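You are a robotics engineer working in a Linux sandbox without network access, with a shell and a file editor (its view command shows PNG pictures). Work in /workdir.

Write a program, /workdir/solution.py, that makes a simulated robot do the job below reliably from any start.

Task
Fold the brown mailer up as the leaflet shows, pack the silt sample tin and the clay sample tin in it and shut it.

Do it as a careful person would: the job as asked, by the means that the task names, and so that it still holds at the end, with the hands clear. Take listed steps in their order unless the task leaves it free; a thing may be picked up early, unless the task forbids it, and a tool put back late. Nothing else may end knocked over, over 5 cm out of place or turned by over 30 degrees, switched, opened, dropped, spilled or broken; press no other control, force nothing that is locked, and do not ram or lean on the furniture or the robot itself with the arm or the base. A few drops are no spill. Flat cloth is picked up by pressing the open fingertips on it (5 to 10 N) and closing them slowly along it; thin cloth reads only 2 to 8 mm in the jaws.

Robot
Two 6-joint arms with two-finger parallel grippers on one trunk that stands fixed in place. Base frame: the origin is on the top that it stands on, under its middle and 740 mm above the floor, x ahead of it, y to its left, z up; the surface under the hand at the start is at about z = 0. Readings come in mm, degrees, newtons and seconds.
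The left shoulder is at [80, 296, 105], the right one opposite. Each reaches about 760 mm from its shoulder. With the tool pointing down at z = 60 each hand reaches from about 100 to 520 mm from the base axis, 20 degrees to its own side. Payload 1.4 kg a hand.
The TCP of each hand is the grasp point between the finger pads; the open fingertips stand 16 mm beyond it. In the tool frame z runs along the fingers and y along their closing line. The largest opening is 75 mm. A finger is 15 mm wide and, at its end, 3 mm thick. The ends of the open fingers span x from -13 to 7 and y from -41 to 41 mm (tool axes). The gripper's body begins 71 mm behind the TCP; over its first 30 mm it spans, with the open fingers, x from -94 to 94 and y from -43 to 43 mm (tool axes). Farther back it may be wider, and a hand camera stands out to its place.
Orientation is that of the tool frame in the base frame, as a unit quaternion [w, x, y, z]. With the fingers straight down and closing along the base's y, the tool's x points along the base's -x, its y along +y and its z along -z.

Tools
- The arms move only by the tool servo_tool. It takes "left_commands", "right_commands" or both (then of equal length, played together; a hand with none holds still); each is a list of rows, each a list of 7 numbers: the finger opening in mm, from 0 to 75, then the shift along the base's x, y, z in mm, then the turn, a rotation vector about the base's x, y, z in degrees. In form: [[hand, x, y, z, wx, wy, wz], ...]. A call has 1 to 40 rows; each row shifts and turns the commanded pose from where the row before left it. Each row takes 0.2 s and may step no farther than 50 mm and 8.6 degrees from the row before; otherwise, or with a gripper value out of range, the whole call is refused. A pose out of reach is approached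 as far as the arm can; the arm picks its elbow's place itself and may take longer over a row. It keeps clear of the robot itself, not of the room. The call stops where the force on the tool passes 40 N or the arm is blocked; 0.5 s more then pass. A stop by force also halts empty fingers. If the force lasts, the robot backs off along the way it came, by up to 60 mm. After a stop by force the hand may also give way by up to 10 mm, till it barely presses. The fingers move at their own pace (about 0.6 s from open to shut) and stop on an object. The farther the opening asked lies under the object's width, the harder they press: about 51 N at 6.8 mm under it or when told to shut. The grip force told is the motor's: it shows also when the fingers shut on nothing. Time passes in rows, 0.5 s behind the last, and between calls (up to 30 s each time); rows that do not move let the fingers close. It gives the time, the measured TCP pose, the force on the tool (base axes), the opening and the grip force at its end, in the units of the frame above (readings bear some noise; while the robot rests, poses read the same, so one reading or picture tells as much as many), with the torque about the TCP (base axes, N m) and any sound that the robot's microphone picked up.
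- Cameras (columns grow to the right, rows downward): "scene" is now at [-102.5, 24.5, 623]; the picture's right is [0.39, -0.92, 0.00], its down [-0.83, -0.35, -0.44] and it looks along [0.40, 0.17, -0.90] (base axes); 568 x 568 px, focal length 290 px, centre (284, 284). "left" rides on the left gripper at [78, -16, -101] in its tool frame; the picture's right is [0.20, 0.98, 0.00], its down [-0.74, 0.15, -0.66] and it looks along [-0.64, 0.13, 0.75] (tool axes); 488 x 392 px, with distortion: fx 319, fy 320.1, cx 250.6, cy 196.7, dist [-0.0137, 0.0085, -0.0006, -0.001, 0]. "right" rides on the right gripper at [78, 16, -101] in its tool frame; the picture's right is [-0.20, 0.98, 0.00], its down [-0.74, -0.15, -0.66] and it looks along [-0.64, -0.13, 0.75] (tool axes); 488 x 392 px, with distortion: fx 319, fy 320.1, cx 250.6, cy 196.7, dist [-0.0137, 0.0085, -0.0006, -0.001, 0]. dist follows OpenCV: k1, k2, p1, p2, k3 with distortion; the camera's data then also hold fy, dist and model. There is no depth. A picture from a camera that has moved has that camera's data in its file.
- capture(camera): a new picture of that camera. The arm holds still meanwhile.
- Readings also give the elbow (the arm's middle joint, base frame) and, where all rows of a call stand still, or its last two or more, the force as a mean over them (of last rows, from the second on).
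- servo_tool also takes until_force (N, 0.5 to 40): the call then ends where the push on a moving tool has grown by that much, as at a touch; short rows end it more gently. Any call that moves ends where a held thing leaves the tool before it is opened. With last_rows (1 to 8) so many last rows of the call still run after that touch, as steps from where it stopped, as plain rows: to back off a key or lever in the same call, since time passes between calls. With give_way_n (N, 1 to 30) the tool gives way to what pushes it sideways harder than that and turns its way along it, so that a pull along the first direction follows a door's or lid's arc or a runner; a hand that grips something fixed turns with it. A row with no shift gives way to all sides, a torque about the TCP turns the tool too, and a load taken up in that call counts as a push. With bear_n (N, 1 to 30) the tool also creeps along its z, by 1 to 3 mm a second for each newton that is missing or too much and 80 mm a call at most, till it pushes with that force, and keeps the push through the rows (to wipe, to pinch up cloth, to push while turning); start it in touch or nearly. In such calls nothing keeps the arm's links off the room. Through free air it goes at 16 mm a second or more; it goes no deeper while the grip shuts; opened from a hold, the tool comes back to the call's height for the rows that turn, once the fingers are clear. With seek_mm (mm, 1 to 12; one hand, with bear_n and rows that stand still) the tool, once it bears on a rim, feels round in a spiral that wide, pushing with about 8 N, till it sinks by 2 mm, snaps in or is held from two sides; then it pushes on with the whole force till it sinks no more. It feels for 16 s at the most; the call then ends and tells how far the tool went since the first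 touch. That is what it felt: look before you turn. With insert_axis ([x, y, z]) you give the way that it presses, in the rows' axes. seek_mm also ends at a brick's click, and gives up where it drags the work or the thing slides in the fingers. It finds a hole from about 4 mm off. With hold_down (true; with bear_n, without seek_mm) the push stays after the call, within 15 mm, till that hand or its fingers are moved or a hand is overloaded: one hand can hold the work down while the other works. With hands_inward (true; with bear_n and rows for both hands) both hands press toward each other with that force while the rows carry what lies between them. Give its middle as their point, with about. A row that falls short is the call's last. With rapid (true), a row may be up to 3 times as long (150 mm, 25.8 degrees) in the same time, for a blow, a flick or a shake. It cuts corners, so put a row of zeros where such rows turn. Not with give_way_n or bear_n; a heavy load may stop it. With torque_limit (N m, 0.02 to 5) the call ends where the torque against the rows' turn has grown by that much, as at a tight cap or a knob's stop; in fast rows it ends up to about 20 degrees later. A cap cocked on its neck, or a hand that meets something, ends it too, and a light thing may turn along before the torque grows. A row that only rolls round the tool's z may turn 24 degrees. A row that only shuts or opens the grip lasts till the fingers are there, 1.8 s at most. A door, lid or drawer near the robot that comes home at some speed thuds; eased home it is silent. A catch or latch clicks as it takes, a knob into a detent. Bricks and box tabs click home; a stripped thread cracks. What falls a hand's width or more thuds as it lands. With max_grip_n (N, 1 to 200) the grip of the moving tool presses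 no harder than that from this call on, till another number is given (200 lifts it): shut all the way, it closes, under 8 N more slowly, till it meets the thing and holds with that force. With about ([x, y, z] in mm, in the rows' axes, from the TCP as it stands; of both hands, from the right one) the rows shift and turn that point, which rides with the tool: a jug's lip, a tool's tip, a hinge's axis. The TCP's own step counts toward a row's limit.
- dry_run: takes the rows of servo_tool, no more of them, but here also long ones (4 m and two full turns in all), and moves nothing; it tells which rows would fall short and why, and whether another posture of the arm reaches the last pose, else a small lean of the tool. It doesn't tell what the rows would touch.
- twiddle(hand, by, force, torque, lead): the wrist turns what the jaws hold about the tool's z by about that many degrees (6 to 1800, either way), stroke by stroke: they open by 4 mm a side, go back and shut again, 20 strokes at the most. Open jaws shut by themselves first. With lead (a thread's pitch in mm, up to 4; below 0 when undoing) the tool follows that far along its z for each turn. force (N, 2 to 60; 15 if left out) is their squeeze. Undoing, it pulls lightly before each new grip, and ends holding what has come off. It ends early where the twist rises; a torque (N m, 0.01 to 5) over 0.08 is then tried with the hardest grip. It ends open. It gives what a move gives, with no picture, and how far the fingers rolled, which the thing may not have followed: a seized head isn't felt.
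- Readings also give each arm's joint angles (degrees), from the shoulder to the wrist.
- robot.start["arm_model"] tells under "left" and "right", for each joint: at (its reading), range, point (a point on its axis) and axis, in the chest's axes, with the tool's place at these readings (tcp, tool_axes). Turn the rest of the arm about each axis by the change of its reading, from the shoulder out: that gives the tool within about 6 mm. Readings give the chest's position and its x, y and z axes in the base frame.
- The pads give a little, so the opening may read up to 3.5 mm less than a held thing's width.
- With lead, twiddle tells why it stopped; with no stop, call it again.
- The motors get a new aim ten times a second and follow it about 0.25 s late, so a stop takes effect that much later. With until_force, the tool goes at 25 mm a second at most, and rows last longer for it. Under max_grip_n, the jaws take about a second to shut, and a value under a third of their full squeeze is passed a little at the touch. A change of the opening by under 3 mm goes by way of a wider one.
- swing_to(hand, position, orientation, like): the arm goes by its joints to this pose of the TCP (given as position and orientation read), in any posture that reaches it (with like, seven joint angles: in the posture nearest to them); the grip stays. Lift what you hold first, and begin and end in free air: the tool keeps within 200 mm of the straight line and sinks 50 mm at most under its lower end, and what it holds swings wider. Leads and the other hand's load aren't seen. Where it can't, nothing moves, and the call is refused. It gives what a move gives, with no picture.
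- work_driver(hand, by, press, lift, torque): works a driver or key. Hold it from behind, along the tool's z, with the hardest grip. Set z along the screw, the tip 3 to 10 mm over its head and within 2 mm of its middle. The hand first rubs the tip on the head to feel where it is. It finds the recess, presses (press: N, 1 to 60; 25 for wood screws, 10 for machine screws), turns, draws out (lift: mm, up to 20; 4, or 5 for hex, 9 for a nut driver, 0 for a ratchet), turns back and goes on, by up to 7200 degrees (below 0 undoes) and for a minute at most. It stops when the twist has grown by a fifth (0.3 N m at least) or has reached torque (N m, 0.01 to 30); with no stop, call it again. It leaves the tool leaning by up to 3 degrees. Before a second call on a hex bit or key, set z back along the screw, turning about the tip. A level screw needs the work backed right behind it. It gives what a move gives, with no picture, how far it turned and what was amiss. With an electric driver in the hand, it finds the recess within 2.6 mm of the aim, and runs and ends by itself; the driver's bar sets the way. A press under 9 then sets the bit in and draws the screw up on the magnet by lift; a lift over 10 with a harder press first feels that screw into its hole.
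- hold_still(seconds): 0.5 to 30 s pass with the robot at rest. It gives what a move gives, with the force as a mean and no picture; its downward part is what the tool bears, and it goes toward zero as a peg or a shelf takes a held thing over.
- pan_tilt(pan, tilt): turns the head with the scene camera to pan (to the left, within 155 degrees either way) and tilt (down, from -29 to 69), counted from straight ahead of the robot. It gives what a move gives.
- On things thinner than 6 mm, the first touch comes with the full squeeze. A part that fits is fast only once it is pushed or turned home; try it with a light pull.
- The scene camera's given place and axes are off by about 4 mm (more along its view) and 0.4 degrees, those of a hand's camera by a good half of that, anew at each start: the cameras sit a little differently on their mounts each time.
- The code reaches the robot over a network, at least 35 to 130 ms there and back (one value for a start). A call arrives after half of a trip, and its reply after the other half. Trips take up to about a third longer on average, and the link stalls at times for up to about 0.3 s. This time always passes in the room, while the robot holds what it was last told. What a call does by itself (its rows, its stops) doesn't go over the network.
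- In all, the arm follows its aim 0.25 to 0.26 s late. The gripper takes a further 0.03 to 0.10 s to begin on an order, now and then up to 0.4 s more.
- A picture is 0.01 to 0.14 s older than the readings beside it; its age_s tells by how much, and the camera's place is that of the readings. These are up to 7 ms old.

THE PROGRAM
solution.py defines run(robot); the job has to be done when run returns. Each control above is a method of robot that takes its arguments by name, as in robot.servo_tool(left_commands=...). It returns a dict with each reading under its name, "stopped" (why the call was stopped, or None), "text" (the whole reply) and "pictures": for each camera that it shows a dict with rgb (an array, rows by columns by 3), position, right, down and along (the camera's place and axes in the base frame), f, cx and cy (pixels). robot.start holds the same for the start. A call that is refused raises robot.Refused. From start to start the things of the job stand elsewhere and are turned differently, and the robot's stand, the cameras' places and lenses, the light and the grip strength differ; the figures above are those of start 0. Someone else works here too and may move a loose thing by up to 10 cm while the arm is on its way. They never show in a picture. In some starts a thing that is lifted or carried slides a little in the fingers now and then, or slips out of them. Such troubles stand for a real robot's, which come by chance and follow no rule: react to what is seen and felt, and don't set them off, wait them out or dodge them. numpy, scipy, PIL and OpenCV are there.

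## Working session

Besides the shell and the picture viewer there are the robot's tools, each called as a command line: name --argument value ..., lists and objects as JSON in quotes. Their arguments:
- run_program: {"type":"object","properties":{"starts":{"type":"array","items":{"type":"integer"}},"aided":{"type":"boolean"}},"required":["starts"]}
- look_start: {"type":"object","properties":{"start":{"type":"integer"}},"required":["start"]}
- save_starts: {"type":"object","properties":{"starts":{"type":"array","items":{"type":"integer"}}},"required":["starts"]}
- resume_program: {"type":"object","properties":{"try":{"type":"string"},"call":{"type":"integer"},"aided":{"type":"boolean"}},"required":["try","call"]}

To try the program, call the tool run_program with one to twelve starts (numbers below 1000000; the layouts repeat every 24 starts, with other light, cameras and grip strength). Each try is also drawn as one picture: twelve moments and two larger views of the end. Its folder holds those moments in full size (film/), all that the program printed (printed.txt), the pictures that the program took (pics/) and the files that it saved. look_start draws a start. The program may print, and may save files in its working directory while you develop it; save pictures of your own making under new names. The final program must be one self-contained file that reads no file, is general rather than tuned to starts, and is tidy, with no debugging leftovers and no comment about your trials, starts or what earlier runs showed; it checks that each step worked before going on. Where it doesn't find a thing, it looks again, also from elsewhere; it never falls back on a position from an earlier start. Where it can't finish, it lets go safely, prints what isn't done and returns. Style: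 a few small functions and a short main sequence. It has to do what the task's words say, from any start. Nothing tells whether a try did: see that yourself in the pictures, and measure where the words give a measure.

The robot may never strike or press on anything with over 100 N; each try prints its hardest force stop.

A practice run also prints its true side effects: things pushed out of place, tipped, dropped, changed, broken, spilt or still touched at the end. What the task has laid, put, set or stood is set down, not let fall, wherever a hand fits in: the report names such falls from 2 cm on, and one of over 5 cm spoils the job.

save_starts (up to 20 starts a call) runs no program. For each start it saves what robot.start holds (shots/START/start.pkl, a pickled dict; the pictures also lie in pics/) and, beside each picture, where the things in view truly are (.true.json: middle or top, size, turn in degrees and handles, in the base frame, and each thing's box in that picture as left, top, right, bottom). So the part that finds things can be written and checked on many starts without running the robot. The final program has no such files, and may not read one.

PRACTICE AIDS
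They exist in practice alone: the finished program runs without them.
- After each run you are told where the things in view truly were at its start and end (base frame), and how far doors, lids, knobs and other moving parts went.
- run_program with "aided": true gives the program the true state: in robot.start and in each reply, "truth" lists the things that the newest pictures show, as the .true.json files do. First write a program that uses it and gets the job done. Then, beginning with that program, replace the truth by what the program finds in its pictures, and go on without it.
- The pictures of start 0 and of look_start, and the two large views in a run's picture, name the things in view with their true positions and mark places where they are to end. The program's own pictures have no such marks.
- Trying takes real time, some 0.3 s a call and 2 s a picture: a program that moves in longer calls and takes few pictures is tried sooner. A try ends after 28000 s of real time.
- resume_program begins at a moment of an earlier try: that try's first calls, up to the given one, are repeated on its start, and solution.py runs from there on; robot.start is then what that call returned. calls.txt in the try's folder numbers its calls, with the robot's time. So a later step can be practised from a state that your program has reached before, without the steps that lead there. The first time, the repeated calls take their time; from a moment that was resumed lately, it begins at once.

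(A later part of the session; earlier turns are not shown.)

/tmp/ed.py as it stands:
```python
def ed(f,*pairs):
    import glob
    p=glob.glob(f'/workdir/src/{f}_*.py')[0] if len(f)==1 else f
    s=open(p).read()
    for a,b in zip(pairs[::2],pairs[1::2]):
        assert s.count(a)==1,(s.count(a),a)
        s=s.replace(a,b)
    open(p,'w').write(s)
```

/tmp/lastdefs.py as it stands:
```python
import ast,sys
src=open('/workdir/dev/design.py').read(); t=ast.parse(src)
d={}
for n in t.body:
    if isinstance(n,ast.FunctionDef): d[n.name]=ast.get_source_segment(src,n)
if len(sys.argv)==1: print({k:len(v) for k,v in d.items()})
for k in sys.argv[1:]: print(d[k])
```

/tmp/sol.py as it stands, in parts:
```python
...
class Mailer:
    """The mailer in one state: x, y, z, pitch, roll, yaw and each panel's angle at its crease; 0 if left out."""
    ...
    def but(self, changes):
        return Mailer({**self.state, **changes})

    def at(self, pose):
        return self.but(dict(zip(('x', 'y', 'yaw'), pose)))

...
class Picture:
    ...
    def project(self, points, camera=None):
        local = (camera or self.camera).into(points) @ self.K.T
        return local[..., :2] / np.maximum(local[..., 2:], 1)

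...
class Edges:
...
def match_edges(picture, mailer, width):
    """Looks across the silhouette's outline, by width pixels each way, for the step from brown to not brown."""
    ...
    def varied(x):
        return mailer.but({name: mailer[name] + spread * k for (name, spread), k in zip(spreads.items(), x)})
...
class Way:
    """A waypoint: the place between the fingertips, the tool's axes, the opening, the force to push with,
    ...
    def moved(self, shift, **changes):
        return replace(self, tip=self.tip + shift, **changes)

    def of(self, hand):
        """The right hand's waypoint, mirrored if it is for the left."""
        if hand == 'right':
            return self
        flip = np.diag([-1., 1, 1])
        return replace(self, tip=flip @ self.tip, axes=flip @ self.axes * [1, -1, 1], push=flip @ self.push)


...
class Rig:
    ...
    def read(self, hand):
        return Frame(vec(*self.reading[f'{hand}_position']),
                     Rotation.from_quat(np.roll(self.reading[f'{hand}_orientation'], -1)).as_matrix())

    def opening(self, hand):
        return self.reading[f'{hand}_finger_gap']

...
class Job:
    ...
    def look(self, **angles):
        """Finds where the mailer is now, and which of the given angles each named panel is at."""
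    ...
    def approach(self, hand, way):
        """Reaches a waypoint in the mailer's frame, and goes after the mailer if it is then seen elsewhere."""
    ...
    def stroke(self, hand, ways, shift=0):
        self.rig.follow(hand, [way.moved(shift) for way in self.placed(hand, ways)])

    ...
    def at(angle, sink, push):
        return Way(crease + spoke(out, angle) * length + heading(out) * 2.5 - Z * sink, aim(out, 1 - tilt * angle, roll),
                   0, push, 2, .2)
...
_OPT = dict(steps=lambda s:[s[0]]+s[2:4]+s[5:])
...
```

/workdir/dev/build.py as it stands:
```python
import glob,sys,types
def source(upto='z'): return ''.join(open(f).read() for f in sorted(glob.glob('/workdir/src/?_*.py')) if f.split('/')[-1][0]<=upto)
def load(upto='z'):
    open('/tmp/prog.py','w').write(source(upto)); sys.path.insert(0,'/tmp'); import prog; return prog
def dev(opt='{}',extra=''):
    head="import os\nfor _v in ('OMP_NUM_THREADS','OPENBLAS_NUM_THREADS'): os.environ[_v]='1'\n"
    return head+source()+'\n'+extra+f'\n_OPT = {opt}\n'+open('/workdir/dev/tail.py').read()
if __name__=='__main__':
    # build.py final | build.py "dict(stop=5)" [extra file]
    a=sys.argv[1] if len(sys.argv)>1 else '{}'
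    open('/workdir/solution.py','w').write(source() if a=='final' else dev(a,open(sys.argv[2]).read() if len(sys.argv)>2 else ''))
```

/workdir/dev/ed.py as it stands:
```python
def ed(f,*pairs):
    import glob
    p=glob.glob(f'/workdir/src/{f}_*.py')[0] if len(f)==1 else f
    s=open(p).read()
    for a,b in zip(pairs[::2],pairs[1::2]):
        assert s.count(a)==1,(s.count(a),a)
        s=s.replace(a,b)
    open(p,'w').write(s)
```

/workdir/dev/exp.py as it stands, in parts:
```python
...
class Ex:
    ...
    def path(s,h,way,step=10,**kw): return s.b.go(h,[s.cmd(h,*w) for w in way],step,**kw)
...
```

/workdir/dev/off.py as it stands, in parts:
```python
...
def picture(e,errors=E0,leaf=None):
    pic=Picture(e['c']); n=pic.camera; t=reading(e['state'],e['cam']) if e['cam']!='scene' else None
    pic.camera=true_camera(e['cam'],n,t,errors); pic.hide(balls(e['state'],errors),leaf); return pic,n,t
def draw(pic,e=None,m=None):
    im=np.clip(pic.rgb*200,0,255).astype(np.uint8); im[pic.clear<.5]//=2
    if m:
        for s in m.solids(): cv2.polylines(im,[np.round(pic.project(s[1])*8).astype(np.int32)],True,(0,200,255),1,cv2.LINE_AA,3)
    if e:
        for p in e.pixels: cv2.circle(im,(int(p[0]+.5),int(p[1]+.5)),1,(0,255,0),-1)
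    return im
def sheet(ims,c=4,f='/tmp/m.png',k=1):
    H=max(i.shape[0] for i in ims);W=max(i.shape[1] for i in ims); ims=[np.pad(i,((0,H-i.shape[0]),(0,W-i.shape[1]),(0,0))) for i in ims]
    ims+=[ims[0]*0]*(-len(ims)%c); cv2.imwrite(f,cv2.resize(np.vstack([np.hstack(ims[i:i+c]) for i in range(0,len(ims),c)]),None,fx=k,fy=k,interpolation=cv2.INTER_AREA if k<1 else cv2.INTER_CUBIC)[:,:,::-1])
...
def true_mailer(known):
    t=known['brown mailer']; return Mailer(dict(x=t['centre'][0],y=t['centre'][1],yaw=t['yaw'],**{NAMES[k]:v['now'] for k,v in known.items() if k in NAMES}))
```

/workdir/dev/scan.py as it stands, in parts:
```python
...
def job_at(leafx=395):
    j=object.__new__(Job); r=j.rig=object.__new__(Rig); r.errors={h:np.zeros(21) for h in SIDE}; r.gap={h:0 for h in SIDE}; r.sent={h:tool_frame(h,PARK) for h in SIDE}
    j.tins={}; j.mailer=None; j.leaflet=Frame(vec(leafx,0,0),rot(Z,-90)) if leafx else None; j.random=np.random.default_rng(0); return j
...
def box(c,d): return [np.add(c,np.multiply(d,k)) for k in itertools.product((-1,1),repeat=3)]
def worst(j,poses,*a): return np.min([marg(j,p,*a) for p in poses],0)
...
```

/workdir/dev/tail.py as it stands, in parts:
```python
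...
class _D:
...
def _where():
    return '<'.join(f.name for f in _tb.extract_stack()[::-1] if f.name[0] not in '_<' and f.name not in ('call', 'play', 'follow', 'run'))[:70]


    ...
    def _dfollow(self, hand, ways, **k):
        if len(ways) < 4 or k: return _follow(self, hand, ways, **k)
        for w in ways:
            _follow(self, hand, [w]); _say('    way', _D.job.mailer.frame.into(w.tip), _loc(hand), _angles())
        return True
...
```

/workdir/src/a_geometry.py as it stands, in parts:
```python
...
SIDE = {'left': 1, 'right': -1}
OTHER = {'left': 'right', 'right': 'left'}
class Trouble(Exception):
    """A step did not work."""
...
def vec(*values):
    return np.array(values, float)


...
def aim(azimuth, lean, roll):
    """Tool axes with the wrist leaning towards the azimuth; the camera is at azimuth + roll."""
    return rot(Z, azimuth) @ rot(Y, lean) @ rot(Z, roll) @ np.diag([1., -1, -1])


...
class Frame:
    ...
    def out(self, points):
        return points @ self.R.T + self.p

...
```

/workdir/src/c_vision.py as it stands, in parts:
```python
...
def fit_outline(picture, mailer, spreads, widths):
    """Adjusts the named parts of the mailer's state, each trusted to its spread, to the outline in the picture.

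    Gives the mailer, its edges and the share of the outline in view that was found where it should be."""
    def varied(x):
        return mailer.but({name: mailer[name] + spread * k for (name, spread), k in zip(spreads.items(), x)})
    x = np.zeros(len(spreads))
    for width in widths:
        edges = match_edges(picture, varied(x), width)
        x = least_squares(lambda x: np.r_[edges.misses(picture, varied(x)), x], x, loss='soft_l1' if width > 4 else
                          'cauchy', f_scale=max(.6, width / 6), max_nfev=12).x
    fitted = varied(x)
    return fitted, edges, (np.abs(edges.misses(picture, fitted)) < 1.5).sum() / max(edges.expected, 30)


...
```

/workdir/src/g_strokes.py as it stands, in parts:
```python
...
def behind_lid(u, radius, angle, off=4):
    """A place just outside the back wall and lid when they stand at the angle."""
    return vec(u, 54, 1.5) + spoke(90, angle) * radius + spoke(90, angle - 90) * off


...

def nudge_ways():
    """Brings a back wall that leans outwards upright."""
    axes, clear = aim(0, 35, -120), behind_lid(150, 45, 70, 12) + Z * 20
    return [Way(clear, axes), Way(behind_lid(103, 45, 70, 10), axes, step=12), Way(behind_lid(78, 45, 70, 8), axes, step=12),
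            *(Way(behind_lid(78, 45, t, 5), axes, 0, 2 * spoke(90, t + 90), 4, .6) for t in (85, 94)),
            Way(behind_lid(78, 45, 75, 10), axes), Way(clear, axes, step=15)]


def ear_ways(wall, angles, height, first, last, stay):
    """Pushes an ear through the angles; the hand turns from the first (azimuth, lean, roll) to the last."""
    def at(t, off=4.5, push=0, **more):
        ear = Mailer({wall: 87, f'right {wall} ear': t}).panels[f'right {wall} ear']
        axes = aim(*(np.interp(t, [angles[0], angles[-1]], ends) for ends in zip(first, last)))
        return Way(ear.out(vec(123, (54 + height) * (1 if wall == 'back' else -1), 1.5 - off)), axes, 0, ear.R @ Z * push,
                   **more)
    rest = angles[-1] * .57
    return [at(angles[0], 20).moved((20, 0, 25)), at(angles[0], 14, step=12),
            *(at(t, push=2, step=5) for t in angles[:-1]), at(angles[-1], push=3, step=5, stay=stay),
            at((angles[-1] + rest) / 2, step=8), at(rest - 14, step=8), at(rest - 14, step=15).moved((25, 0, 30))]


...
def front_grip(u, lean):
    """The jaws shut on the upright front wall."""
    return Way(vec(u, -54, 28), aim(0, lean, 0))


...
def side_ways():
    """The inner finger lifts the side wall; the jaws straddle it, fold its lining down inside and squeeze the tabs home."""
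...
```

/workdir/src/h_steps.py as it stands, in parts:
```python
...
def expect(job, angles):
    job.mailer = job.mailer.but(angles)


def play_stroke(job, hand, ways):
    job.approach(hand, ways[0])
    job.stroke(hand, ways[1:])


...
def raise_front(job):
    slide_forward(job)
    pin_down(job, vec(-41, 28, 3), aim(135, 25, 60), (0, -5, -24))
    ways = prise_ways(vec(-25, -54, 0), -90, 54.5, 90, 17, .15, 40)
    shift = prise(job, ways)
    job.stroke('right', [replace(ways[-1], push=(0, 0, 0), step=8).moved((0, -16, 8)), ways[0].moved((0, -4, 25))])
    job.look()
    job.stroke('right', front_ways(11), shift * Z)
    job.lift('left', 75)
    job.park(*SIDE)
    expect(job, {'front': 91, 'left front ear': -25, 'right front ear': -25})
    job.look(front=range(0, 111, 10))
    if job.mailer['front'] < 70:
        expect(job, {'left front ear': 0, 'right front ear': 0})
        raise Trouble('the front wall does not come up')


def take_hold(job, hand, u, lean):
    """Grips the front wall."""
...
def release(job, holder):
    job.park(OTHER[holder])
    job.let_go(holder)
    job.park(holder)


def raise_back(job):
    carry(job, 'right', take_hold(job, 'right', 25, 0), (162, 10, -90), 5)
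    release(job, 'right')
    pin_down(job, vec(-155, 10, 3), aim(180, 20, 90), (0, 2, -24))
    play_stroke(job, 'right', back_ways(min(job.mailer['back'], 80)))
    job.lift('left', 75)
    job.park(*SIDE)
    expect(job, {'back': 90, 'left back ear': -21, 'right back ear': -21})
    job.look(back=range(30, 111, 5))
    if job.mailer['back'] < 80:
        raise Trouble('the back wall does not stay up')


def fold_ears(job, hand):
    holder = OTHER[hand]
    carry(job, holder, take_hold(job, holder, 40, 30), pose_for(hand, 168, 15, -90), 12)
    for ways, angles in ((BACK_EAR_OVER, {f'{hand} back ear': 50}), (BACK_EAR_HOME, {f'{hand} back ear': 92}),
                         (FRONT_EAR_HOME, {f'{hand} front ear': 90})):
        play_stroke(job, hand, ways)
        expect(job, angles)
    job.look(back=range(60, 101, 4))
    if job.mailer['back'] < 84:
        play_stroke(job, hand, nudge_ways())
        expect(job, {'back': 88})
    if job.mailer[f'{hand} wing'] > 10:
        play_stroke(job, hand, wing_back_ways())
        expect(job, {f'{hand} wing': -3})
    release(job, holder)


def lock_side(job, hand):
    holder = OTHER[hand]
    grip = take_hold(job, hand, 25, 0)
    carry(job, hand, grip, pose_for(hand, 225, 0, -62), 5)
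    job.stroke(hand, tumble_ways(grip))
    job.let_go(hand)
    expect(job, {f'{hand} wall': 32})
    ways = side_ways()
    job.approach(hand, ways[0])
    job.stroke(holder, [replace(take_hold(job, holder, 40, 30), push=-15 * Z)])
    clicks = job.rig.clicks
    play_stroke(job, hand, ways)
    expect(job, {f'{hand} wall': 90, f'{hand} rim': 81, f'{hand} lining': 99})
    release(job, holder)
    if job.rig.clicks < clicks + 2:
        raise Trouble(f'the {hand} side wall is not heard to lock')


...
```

```bash
cd /workdir; grep -l "nudge" runs/0[4-7]*/solution.py | head -30; python3 /tmp/lastdefs.py nudge 2>&1 | head -40; ls runs/078_start18/pics | tail -22 | tr '\n' ' '
```

```text
runs/061_start18/solution.py
runs/062_start18/solution.py
runs/074_start0/solution.py
runs/074_start1/solution.py
runs/074_start14/solution.py
runs/074_start18/solution.py
runs/075_start0/solution.py
runs/075_start1/solution.py
runs/075_start14/solution.py
runs/075_start18/solution.py
runs/076_start0/solution.py
runs/076_start1/solution.py
runs/076_start14/solution.py
runs/076_start18/solution.py
runs/077_start18/solution.py
runs/078_start18/solution.py
def nudge(a=70,b=94,u=78,r=45):
    R=O(0,35,-120); k=('bw','l','rlw')
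    return [W(lidpt(150,r,a,12)+Z*20,R),W(lidpt(u+25,r,a,10),R,step=12),W(lidpt(u,r,a,8),R,skip=k,step=12)]+[W(lidpt(u,r,t,5),R,0,lidn(t)*2,{'bw':min(t,92)},k,4) for t in (85,b)]+[W(lidpt(u,r,a+5,10),R,skip=k),W(lidpt(150,r,a,12)+Z*20,R,step=15)]
335_scene.json 335_scene.png 339_scene.json 339_scene.png 345_scene.json 345_scene.png 349_scene.json 349_scene.png 352_scene.json 352_scene.png 361_scene.json 361_scene.png 364_scene.json 364_scene.png 371_scene.json 371_scene.png 374_scene.json 374_scene.png 379_scene.json 379_scene.png 388_scene.json 388_scene.png 
```

```bash
cd /workdir; cat dev/mont.py; cat dev/off.py; for r in 060 061 062 063 064 065 066 067 068 069 070 071 072 073; do echo "$r: $(tail -2 runs/${r}_start18/printed.txt | cut -c1-200 | tr '\n' '|')"; done
```

```text
import sys,glob
from PIL import Image,ImageDraw
def mont(files,out='/tmp/m.png',cols=3,scale=1.0,flip=True,crop=None):
    ims=[]
    for f in files:
        im=Image.open(f).convert('RGB')
        if flip and ('left' in f or 'right' in f): im=im.rotate(180)
        elif crop: im=im.crop(crop)
        im=im.resize((int(im.width*scale),int(im.height*scale)),Image.LANCZOS); ImageDraw.Draw(im).text((3,3),f.split('/')[-1],fill=(255,0,0)); ims.append(im)
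    w=max(i.width for i in ims);h=max(i.height for i in ims); cols=min(cols,len(ims))
    M=Image.new('RGB',(w*cols,h*((len(ims)+cols-1)//cols)))
    for k,im in enumerate(ims): M.paste(im,(w*(k%cols),h*(k//cols)))
    M.save(out)
def last(): return sorted(glob.glob('/workdir/runs/*'),key=lambda s:int(s.split('/')[-1].split('_')[0]))[-1]
if __name__=='__main__':
    import argparse
    a=argparse.ArgumentParser(); a.add_argument('-r',default=None); a.add_argument('-c',type=int,default=3); a.add_argument('-s',type=float,default=1); a.add_argument('-p',default='*'); a.add_argument('-i',default=None); a.add_argument('-k',default=None); a.add_argument('-o',default='/tmp/m.png')
    a=a.parse_args(); d=glob.glob(f'/workdir/runs/{a.r}_*')[0] if a.r else last()
    fs=[f for f in sorted(glob.glob(f'{d}/pics/{a.p}.png')) if '/000_' not in f]
    if a.i: fs=eval(f'fs[{a.i}]') if ':' in a.i else [fs[int(k)] for k in a.i.split(',')]
    print(d,len(fs)); mont(fs,a.o,a.c,a.s,crop=eval(a.k) if a.k else None)
import sys,pickle,json,time,glob; sys.path.insert(0,'/workdir/dev')
import build; P=build.load(); from prog import *
import cam as C, kin
np.set_printoptions(precision=1,suppress=True,linewidth=200)
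def six(j): return np.delete(np.array(j,float),2)
def reading(st,h): return Frame(vec(*st[h+'_position']),kin.q2R(st[h+'_orientation']))
E0={'left':ARM_ERROR_MEAN*1.,'right':ARM_ERROR_MEAN*1.,'scene':np.zeros(6)}
def balls(r,errors=E0):
    B=[]
    for h in SIDE:
        t=true_tool(h,reading(r,h),errors[h]); B.append(np.c_[ball_centres(h,posture(h,t.p,t.R)[0],r[h+'_finger_gap']),BALL_RADIUS*1.1+4])
    return np.r_[B[0],B[1],STAND]
def picture(e,errors=E0,leaf=None):
    pic=Picture(e['c']); n=pic.camera; t=reading(e['state'],e['cam']) if e['cam']!='scene' else None
    pic.camera=true_camera(e['cam'],n,t,errors); pic.hide(balls(e['state'],errors),leaf); return pic,n,t
def draw(pic,e=None,m=None):
    im=np.clip(pic.rgb*200,0,255).astype(np.uint8); im[pic.clear<.5]//=2
    if m:
        for s in m.solids(): cv2.polylines(im,[np.round(pic.project(s[1])*8).astype(np.int32)],True,(0,200,255),1,cv2.LINE_AA,3)
    if e:
        for p in e.pixels: cv2.circle(im,(int(p[0]+.5),int(p[1]+.5)),1,(0,255,0),-1)
    return im
def sheet(ims,c=4,f='/tmp/m.png',k=1):
    H=max(i.shape[0] for i in ims);W=max(i.shape[1] for i in ims); ims=[np.pad(i,((0,H-i.shape[0]),(0,W-i.shape[1]),(0,0))) for i in ims]
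    ims+=[ims[0]*0]*(-len(ims)%c); cv2.imwrite(f,cv2.resize(np.vstack([np.hstack(ims[i:i+c]) for i in range(0,len(ims),c)]),None,fx=k,fy=k,interpolation=cv2.INTER_AREA if k<1 else cv2.INTER_CUBIC)[:,:,::-1])
NAMES={'front wall':'front','back wall':'back','lid':'lid','tuck flap':'flap'}
for h in SIDE: NAMES.update({f'{h} front ear':f'{h} front ear',f'{h} back ear':f'{h} back ear',f'{h} lid wing':f'{h} wing',f'{h} outer wall':f'{h} wall',f'{h} wall top':f'{h} rim',f'{h} inner wall':f'{h} lining'})
def true_mailer(known):
    t=known['brown mailer']; return Mailer(dict(x=t['centre'][0],y=t['centre'][1],yaw=t['yaw'],**{NAMES[k]:v['now'] for k,v in known.items() if k in NAMES}))
060:    ! 284 ['left hand out of reach, approached as far as the arm can: row 5 (row 5: the arm would meet the other arm; short by 11.0 mm and 7.0 degrees)']|MOCK FAIL blocked [87, 7, 97, 57]|
061:    ! 208 ['stopped in row 14 (right hand): the force on the tool passed its limit at 44 N (the readings are from after the stop); the commanded pose is now the m']|MOCK FAIL blocked [87, 6, 293, 46, 57]|
062: 230 gap 2.5 l [-41.1 -56.3  28.1] F [ 0.6 -0.3 -1.1]  bw=87 fw=90 rfe=101 riw=0 row=31 rwt=0 @212,-4,2 -61 t0|  bw=87 fw=91 lbe=-21 lfe=-25 liw=1 llw=22 lwt=-1 rfe=101 row=31 @212,-4,2 -61 t0|
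063:    ! 238 ['stopped in row 2 (right hand): the force on the tool passed its limit at 46 N (the readings are from after the stop); the commanded pose is now the me']|MOCK FAIL blocked [87, 5, 44, 57]|
064: 250  r [ 80.4 -10.5  20.4] F [ 3.2  1.3 -2.6]  bw=87 rbe=89 rfe=90 riw=61 row=89 rwt=96 @211,-5,2 -61 t0|  bw=87 fw=90 lbe=-21 lfe=-25 liw=1 llw=22 low=1 lwt=-1 l=-1 rbe=89 rfe=90 riw=61 rlw=-6 tf=14 @211,-5,2 -61 t0|
065: 260  r [83.4  0.2 13.3] F [ 0.7 -1.8  3.8]  bw=87 rbe=90 rfe=89 riw=91 row=88 rwt=71 @212,-6,2 -61 t0|  bw=87 fw=90 lfe=-25 liw=1 low=1 lwt=-1 l=-1 rbe=90 rfe=89 riw=91 rlw=-6 row=88 rwt=71 tf=14 @212,-6,2 -61 t0|
066: 278  r [85.2  1.4 12.7] F [-1.1 -5.4  7.8]  rbe=89 riw=98 row=90 rwt=81 @218,-1,2 -60 t0|  bw=86 fw=89 lfe=-25 liw=1 low=1 lwt=-1 rbe=89 rfe=90 riw=98 rlw=-6 row=90 rwt=81 @218,-1,2 -60 t0|
067:   bw=86 fw=91 lbe=70 lfe=28 llw=-6 l=1 rbe=89 rfe=90 riw=98 row=90 rwt=81 tf=14 @255,-23,2 -114 t0|  bw=86 lbe=70 liw=1 llw=-6 l=1 rbe=89 riw=98 rlw=-6 row=90 rwt=81 tf=14 @256,-22,2 -114 t0|
068:   bw=88 fw=91 lbe=90 lfe=90 liw=99 llw=-3 low=90 lwt=80 rbe=90 rfe=90 riw=98 row=90 rwt=81 @216,7,2 -116 t0|  lbe=90 lfe=90 liw=99 llw=-3 low=90 lwt=80 rbe=90 rlw=-6 rwt=81 tf=14 @216,7,2 -116 t0|
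069: 419  l [-119.1   28.1  122.5] F [ 2.5 -1.3 -1.2]  bw=90 llw=68 rlw=64 @220,-45,2 -100 t0|  bw=90 llw=68 low=90 lwt=80 l=1 rbe=90 riw=98 rlw=64 row=90 rwt=81 tf=66 @224,-45,2 -99 t0|
070: 433  r [  0.6 -55.6 118.3] F [-0.1 -1.2  3.6]  llw=-19 l=68 rlw=-24 tf=103 @201,-40,2 -94 t0|  fw=89 llw=-19 lwt=88 l=68 rlw=-24 rwt=84 tf=103|
071: 440  r [  0.8 -56.2 119.2] F [ 0.  -0.7  1.3]  llw=95 l=78 rlw=-30 tf=99 @213,-44,2 -95 t0|  fw=89 liw=99 lwt=80 l=78 rlw=-30 tf=99|
072:    ! 370 ['right hand out of reach, approached as far as the arm can: row 11 (row 11: the arm would meet the other arm; short by 9.0 mm and 0.0 degrees)']|MOCK FAIL blocked [87, 5, 444, 25, 67, 57]|
073: 415  r [  0.8 -55.2 119. ] F [ 0.2 -1.4  2.7]  bw=91 fw=89 llw=96 l=91 tf=89 @212,-45,2 -94 t0|  fw=89 liw=99 lwt=80 l=91 riw=98 rwt=81|
```

```bash
cd /workdir/dev; cat > view.py <<'EOF'
from off import *
from PIL import Image
import os
def load(run):
    d=glob.glob(f'/workdir/runs/{run}*')[0]; L=pickle.load(open(d+'/log.pkl','rb'))
    caps=[e for e in L if e['name']=='capture']; fs=[f for f in sorted(glob.glob(d+'/pics/*.png'),key=lambda f:int(os.path.basename(f).split('_')[0])) if '/000_' not in f]
    fs=fs[len(fs)-len(caps):] if len(fs)>=len(caps) else fs
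    for e,f in zip(caps,fs): e['file']=f
    return {e['n']:e for e in L}
def rig_of(e):
    r=object.__new__(Rig); r.reading=e['state']; r.errors=e['errors']; r.sent={h:Frame(*f) for h,f in e['sent'].items()}; r.gap={h:r.opening(h) for h in SIDE}; return r
def pic_of(e):
    (cam,c),=e['cams'].items(); data=dict(c,rgb=np.array(Image.open(e['file']).convert('RGB')))
    return rig_of(e).picture(cam,e['leaflet'] and Frame(*e['leaflet']),data)[0]
def job_of(e):
    j=object.__new__(Job); j.rig=rig_of(e); j.mailer=Mailer(e['mailer']); j.leaflet=e['leaflet'] and Frame(*e['leaflet']); j.tins=dict(e['tins']); j.picture=lambda c:pic_of(e); j.random=np.random.default_rng(0); return j
def crop(im,pic,m,r=110):
    c=pic.project(m.frame.out(vec(0,30,40))).astype(int); c=np.clip(c,r,np.array(im.shape[1::-1])-r); return im[c[1]-r:c[1]+r,c[0]-r:c[0]+r]
if __name__=='__main__':
    L=load(sys.argv[1]); ims=[]; plain='-p' in sys.argv
    for n in [int(a) for a in sys.argv[2:] if a[0]!='-']:
        e=L[n]; pic=pic_of(e); m=Mailer((L.get(n+1) or e)['mailer'])
        im=np.array(Image.open(e['file']).convert('RGB')) if plain else draw(pic,match_edges(pic,m,2),m)
        ims.append(cv2.resize(crop(im,pic,m),None,fx=2,fy=2,interpolation=cv2.INTER_CUBIC) if 'scene' in e['cams'] else im)
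    sheet(ims,min(3,len(ims)))
EOF
python3 view.py 078 206 212 223 312 324 342
```

```text
(no output)
```

View /tmp/m.png

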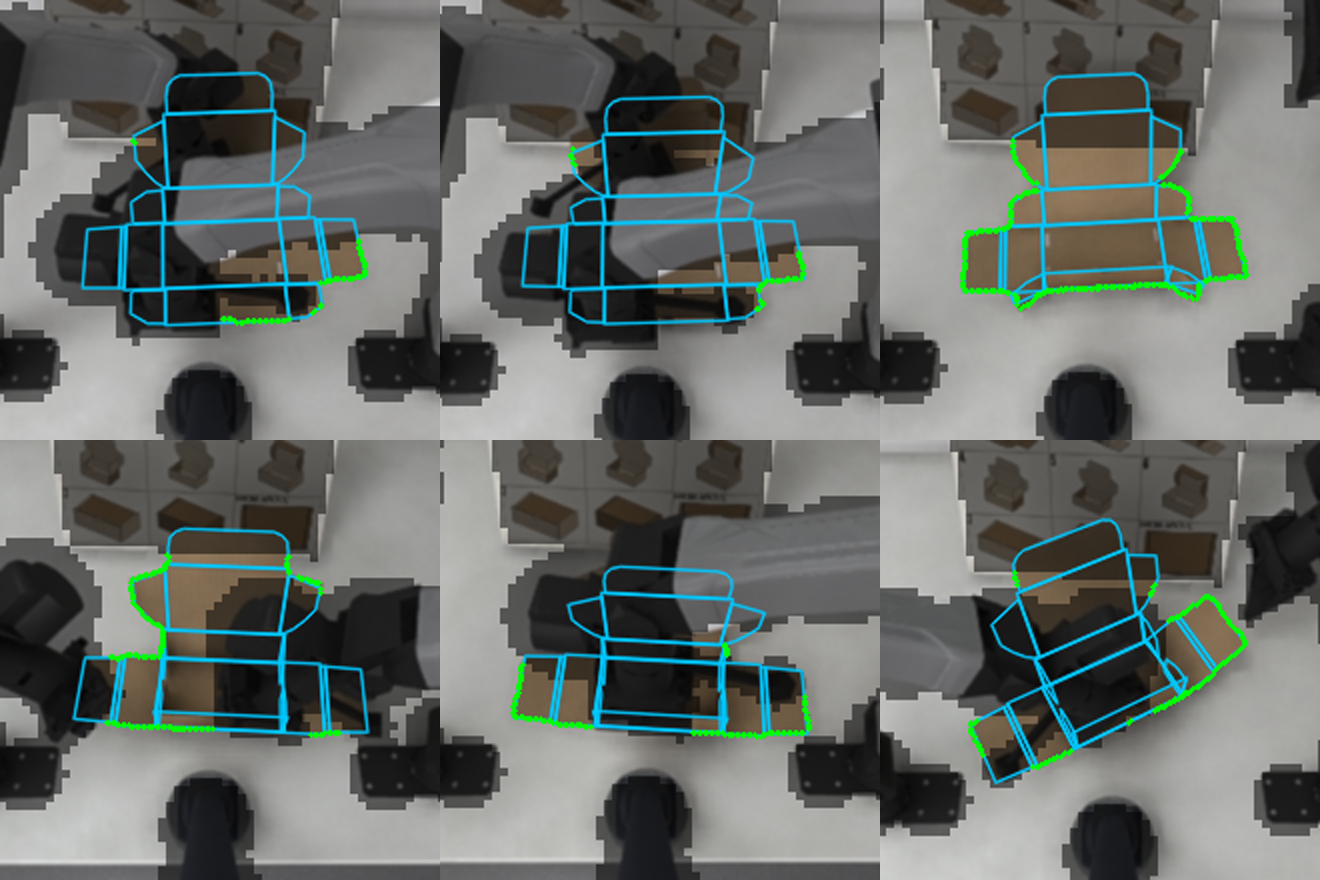

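```bash
cd /workdir/dev; cat > /tmp/e3.py <<'EOF'
import sys; sys.path.insert(0,'/workdir/dev')
from ed import ed
ed('c','''    x = np.zeros(len(spreads))
    for width in widths:
        edges = match_edges(picture, varied(x), width)
        x = least_squares(lambda x: np.r_[edges.misses(picture, varied(x)), x], x, loss='soft_l1' if width > 4 else
                          'cauchy', f_scale=max(.6, width / 6), max_nfev=12).x
''','''
    def costs(x):
        misses = edges.misses(picture, varied(x)) / scale
        tamed = 2 * np.sqrt(1 + misses ** 2) - 2 if width > 4 else np.log1p(misses ** 2)
        return np.r_[scale * np.sign(misses) * np.sqrt(tamed), x]
    x = np.zeros(len(spreads))
    for width in widths:
        edges, scale = match_edges(picture, varied(x), width), max(.6, width / 6)
        x = least_squares(costs, x, max_nfev=12).x
''')
s=open('/workdir/src/g_strokes.py').read()
a=s.index('def nudge_ways'); b=s.index('def ear_ways')
s=s[:a]+'''def upright_ways(start):
    """Pushes the flap from behind till the back wall, which leans outwards at the start angle, is upright."""
    axes = aim(0, 45, 0)
    first, last = (Way(behind_lid(50, 185, t), axes, step=15) for t in (start - 11, 80))
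    return [first.moved((45, 0, 45)), first, Way(behind_lid(50, 185, 94), axes, step=9, stay=1.4), last,
            last.moved((110, 0, 20), step=25)]


'''+s[b:]
open('/workdir/src/g_strokes.py','w').write(s)
ed('h','''    job.look(back=range(60, 101, 4))
    if job.mailer['back'] < 84:
        play_stroke(job, hand, nudge_ways())
        expect(job, {'back': 88})
''','''    straighten(job, hand)
''','''def fold_ears(job, hand):''','''def straighten(job, hand):
    """Makes sure that the back wall is upright."""
    for _ in range(3):
        job.look(back=range(56, 101, 4))
        if job.mailer['back'] > 83:
            return
        play_stroke(job, hand, upright_ways(job.mailer['back']))
        expect(job, {'back': 88})
    raise Trouble('the back wall does not stay upright')


def fold_ears(job, hand):''','''    ways = side_ways()
    job.approach(hand, ways[0])
    job.stroke(holder, [replace(take_hold(job, holder, 40, 30), push=-15 * Z)])
''','''    ways = side_ways()
    job.approach(hand, ways[0])
    job.stroke(holder, [replace(take_hold(job, holder, 40, 30), push=-15 * Z)])
    straighten(job, hand)
''',"'left front ear': -25, 'right front ear': -25","'left front ear': -33, 'right front ear': -33","'left back ear': -21, 'right back ear': -21","'left back ear': -18, 'right back ear': -18")
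ed('/workdir/dev/tail.py',"if len(ways) < 4 or k:","if len(ways) < 4 or k or not _OPT['trace'](_D.job, _where()):")
EOF
python3 /tmp/e3.py; cat > /tmp/t.py <<'EOF'
import sys; sys.path.insert(0,'/workdir/dev')
from view import *
L=load('078')
for n,e in L.items():
    if e['name']=='capture' and n<350:
        j=job_of(e); t=true_mailer(e['known']); t0=time.time(); s=j.look(); m=j.mailer; o=Mailer(L[n+1]['mailer'])
        print(n,round(s,2),m.pose-t.pose,round(m['back']),round(t['back']),'| old',o.pose-t.pose,round(o['back']),round(time.time()-t0,2))
from scan import job_at,marg,box,worst
j=job_at()
for hand,c in (('right',(168,15,-90)),('left',(168,-15,-90)),('right',(220,0,-62))):
    for b in (60,80): print(hand,c,b,worst(j,box(c,(8,8,4)),hand,[w.of(hand) for w in upright_ways(b)],front_grip(40,30).of(OTHER[hand])))
EOF
python3 /tmp/t.py
```

```text
185 0.98 [ 5.2 -1.7 -0.3] 50 49 | old [ 5.2 -1.7 -0.3] 50 0.23
188 1.0 [ 5.2 -1.1 -0.2] 50 49 | old [ 5.2 -1.1 -0.2] 50 0.17
196 0.97 [ 5.  -1.8  0.2] 46 42 | old [ 5.  -1.9  0.2] 45 0.18
199 0.97 [ 4.9 -1.7  0.2] 45 42 | old [ 4.9 -1.7  0.2] 45 0.17
206 0.9 [ 5.1 -1.4  0.2] 46 42 | old [ 5.  -1.3  0.2] 51 0.21
212 0.93 [ 7.1 -2.5 -0.2] 54 42 | old [10.4 -3.8 -1.5] 77 0.24
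223 0.88 [ 5.6 -1.7  0.3] 56 42 | old [ 5.4 -1.6  0.3] 46 0.4
226 0.87 [ 5.1 -1.5  0.4] 46 42 | old [ 5.1 -1.5  0.4] 46 0.24
229 0.78 [ 4.9 -1.1 -0.4] 46 43 | old [ 4.9 -1.1 -0.4] 46 0.17
235 0.88 [ 5.3 -1.  -0.3] 45 43 | old [ 5.3 -1.  -0.3] 45 0.19
241 0.86 [ 5.2 -1.8 -0.3] 46 43 | old [ 5.2 -1.8 -0.3] 46 0.19
251 0.9 [ 4.3 -1.7 -0.5] 90 89 | old [ 4.3 -1.7 -0.5] 90 0.17
254 0.82 [ 4.4 -2.6 -0.5] 90 89 | old [ 4.4 -2.6 -0.5] 90 0.19
257 0.84 [ 5.2 -2.4 -0.4] 90 88 | old [ 5.2 -2.4 -0.4] 90 0.22
260 0.86 [ 5.2 -2.1 -0.3] 90 88 | old [ 5.2 -2.1 -0.3] 90 0.19
264 0.83 [ 5.4 -1.9 -0.3] 88 87 | old [ 5.4 -1.9 -0.3] 88 0.2
270 0.88 [ 5.6 -1.1 -0.4] 73 73 | old [ 5.5 -1.1 -0.4] 73 0.23
274 0.94 [ 4.7 -2.3  0.2] 73 73 | old [ 4.7 -2.3  0.2] 72 0.24
277 0.95 [ 4.6 -2.6  0.2] 73 73 | old [ 4.6 -2.6  0.2] 73 0.2
281 0.94 [ 4.3 -2.2  0. ] 90 89 | old [ 4.3 -2.2  0. ] 90 0.23
292 0.92 [ 5.2 -0.9 -0.2] 89 88 | old [ 5.2 -0.9 -0.2] 89 0.18
295 0.91 [ 4.5 -0.1  0. ] 88 88 | old [ 4.5 -0.1  0. ] 88 0.22
298 0.91 [ 4.5 -0.3  0. ] 88 88 | old [ 4.5 -0.3  0. ] 88 0.21
302 0.93 [ 4.6 -0.4 -0.1] 86 86 | old [ 4.6 -0.4 -0.1] 86 0.2
308 0.93 [ 4.9 -1.2 -0.2] 72 72 | old [ 4.8 -1.2 -0.2] 72 0.25
312 0.99 [ 5.  -0.6  0.1] 71 72 | old [ 5.  -0.6  0.1] 71 0.24
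315 0.99 [ 5.1 -1.   0.1] 71 72 | old [ 5.1 -1.   0.1] 71 0.23
324 0.81 [ 4.9 -1.2  0.4] 89 69 | old [ 4.9 -1.2  0.4] 89 0.2
327 0.94 [ 4.8 -1.   0.2] 90 71 | old [ 4.8 -1.   0.2] 73 0.22
334 1.0 [ 5.1 -1.2  0.2] 72 71 | old [ 5.1 -1.2  0.2] 72 0.2
337 0.99 [ 5.6 -2.3  0.2] 69 71 | old [ 5.6 -2.4  0.2] 69 0.2
342 1.0 [ 4.8 -2.5 -0.3] 69 71 | old [ 4.8 -2.5 -0.3] 69 0.18
right (168, 15, -90) 60 [70. 60. 99. 82.  6.]
right (168, 15, -90) 80 [ 71.  60.  99. 146.   6.]
left (168, -15, -90) 60 [70. 60. 99. 82.  6.]
left (168, -15, -90) 80 [ 71.  60.  99. 146.   6.]
right (220, 0, -62) 60 [ 50.  70.  92.  -6. -39.]
right (220, 0, -62) 80 [ 58.  70.  99.  35. -39.]
```

```bash
cd /workdir/dev; cat > /tmp/e3.py <<'EOF'
import sys; sys.path.insert(0,'/workdir/dev')
from ed import ed
ed('e',"        self.mailer = mailer\n        return share","        self.mailer = mailer if 'back' in angles else mailer.but({'back': self.mailer['back']})\n        return share")
ed('h','''push=-15 * Z)])
    straighten(job, hand)
''','''push=-15 * Z)])
''',"{f'{hand} back ear': 92}","{f'{hand} back ear': 92, 'back': 74}",'''    release(job, 'right')
    pin_down''','''    release(job, 'right')
    job.look(back=range(30, 101, 5))
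    pin_down''',"expect(job, {'back': 45, 'right wing': 26})","expect(job, {'back': 45, 'right wing': 22})",
"        job.mailer = job.mailer.at(goal)\n        for hand","        job.mailer = job.mailer.at(goal).but({'back': 43})\n        for hand")
EOF
python3 /tmp/e3.py; cat > /tmp/t.py <<'EOF'
import sys; sys.path.insert(0,'/workdir/dev')
from scan import *
j=job_at()
for az,lean,roll in ((0,45,0),(0,35,0),(0,25,0),(-15,35,15),(-15,45,15),(15,35,-15),(-30,40,30)):
    print(az,lean,roll,np.min([worst(j,box((168,15,-90),(8,8,4)),'right',[replace(w,axes=aim(az,lean,roll)) for w in upright_ways(b)],front_grip(40,30).of('left')) for b in (60,80)],0))
EOF
python3 /tmp/t.py
```

```text
0 45 0 [70. 60. 99. 82.  6.]
0 35 0 [68. 44. 99. 86.  5.]
0 25 0 [66. 29. 99. 90.  1.]
-15 35 15 [69. 32. 99. 91. 14.]
-15 45 15 [67. 44. 99. 91. 20.]
15 35 -15 [66. 53. 99. 71. -6.]
-30 40 30 [64. 20. 99. 91. 23.]
```

```bash
cd /workdir/dev; python3 - <<'EOF'
from ed import ed
ed('g',"    axes = aim(0, 45, 0)\n    first","    axes = aim(-10, 45, 10)\n    first","behind_lid(50, 185, 94)","behind_lid(50, 185, 93)")
EOF
python3 mock2.py "dict(steps=lambda s:[s[0]]+s[2:4]+s[5:])" 18; grep "MOCK\|no route" /tmp/trace18.txt | cut -c1-160; python3 build.py "dict(tries=2,trace=lambda j,w:int(j.rig.errors['left'][0]*1000)%2 and any(k in w for k in ('lock_side','fold_lid','shut_lid','pack_tin')))"
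```

```text
# 18 ALL OK 745.6000000000003 
   pics 58 cpu 23 pushes 1
179   MOCK right servo_tool<stroke<play_stroke<lock_side<persist {'other': 4}
203   MOCK left servo_tool<stroke<play_stroke<lock_side<persist {'other': 4}
```

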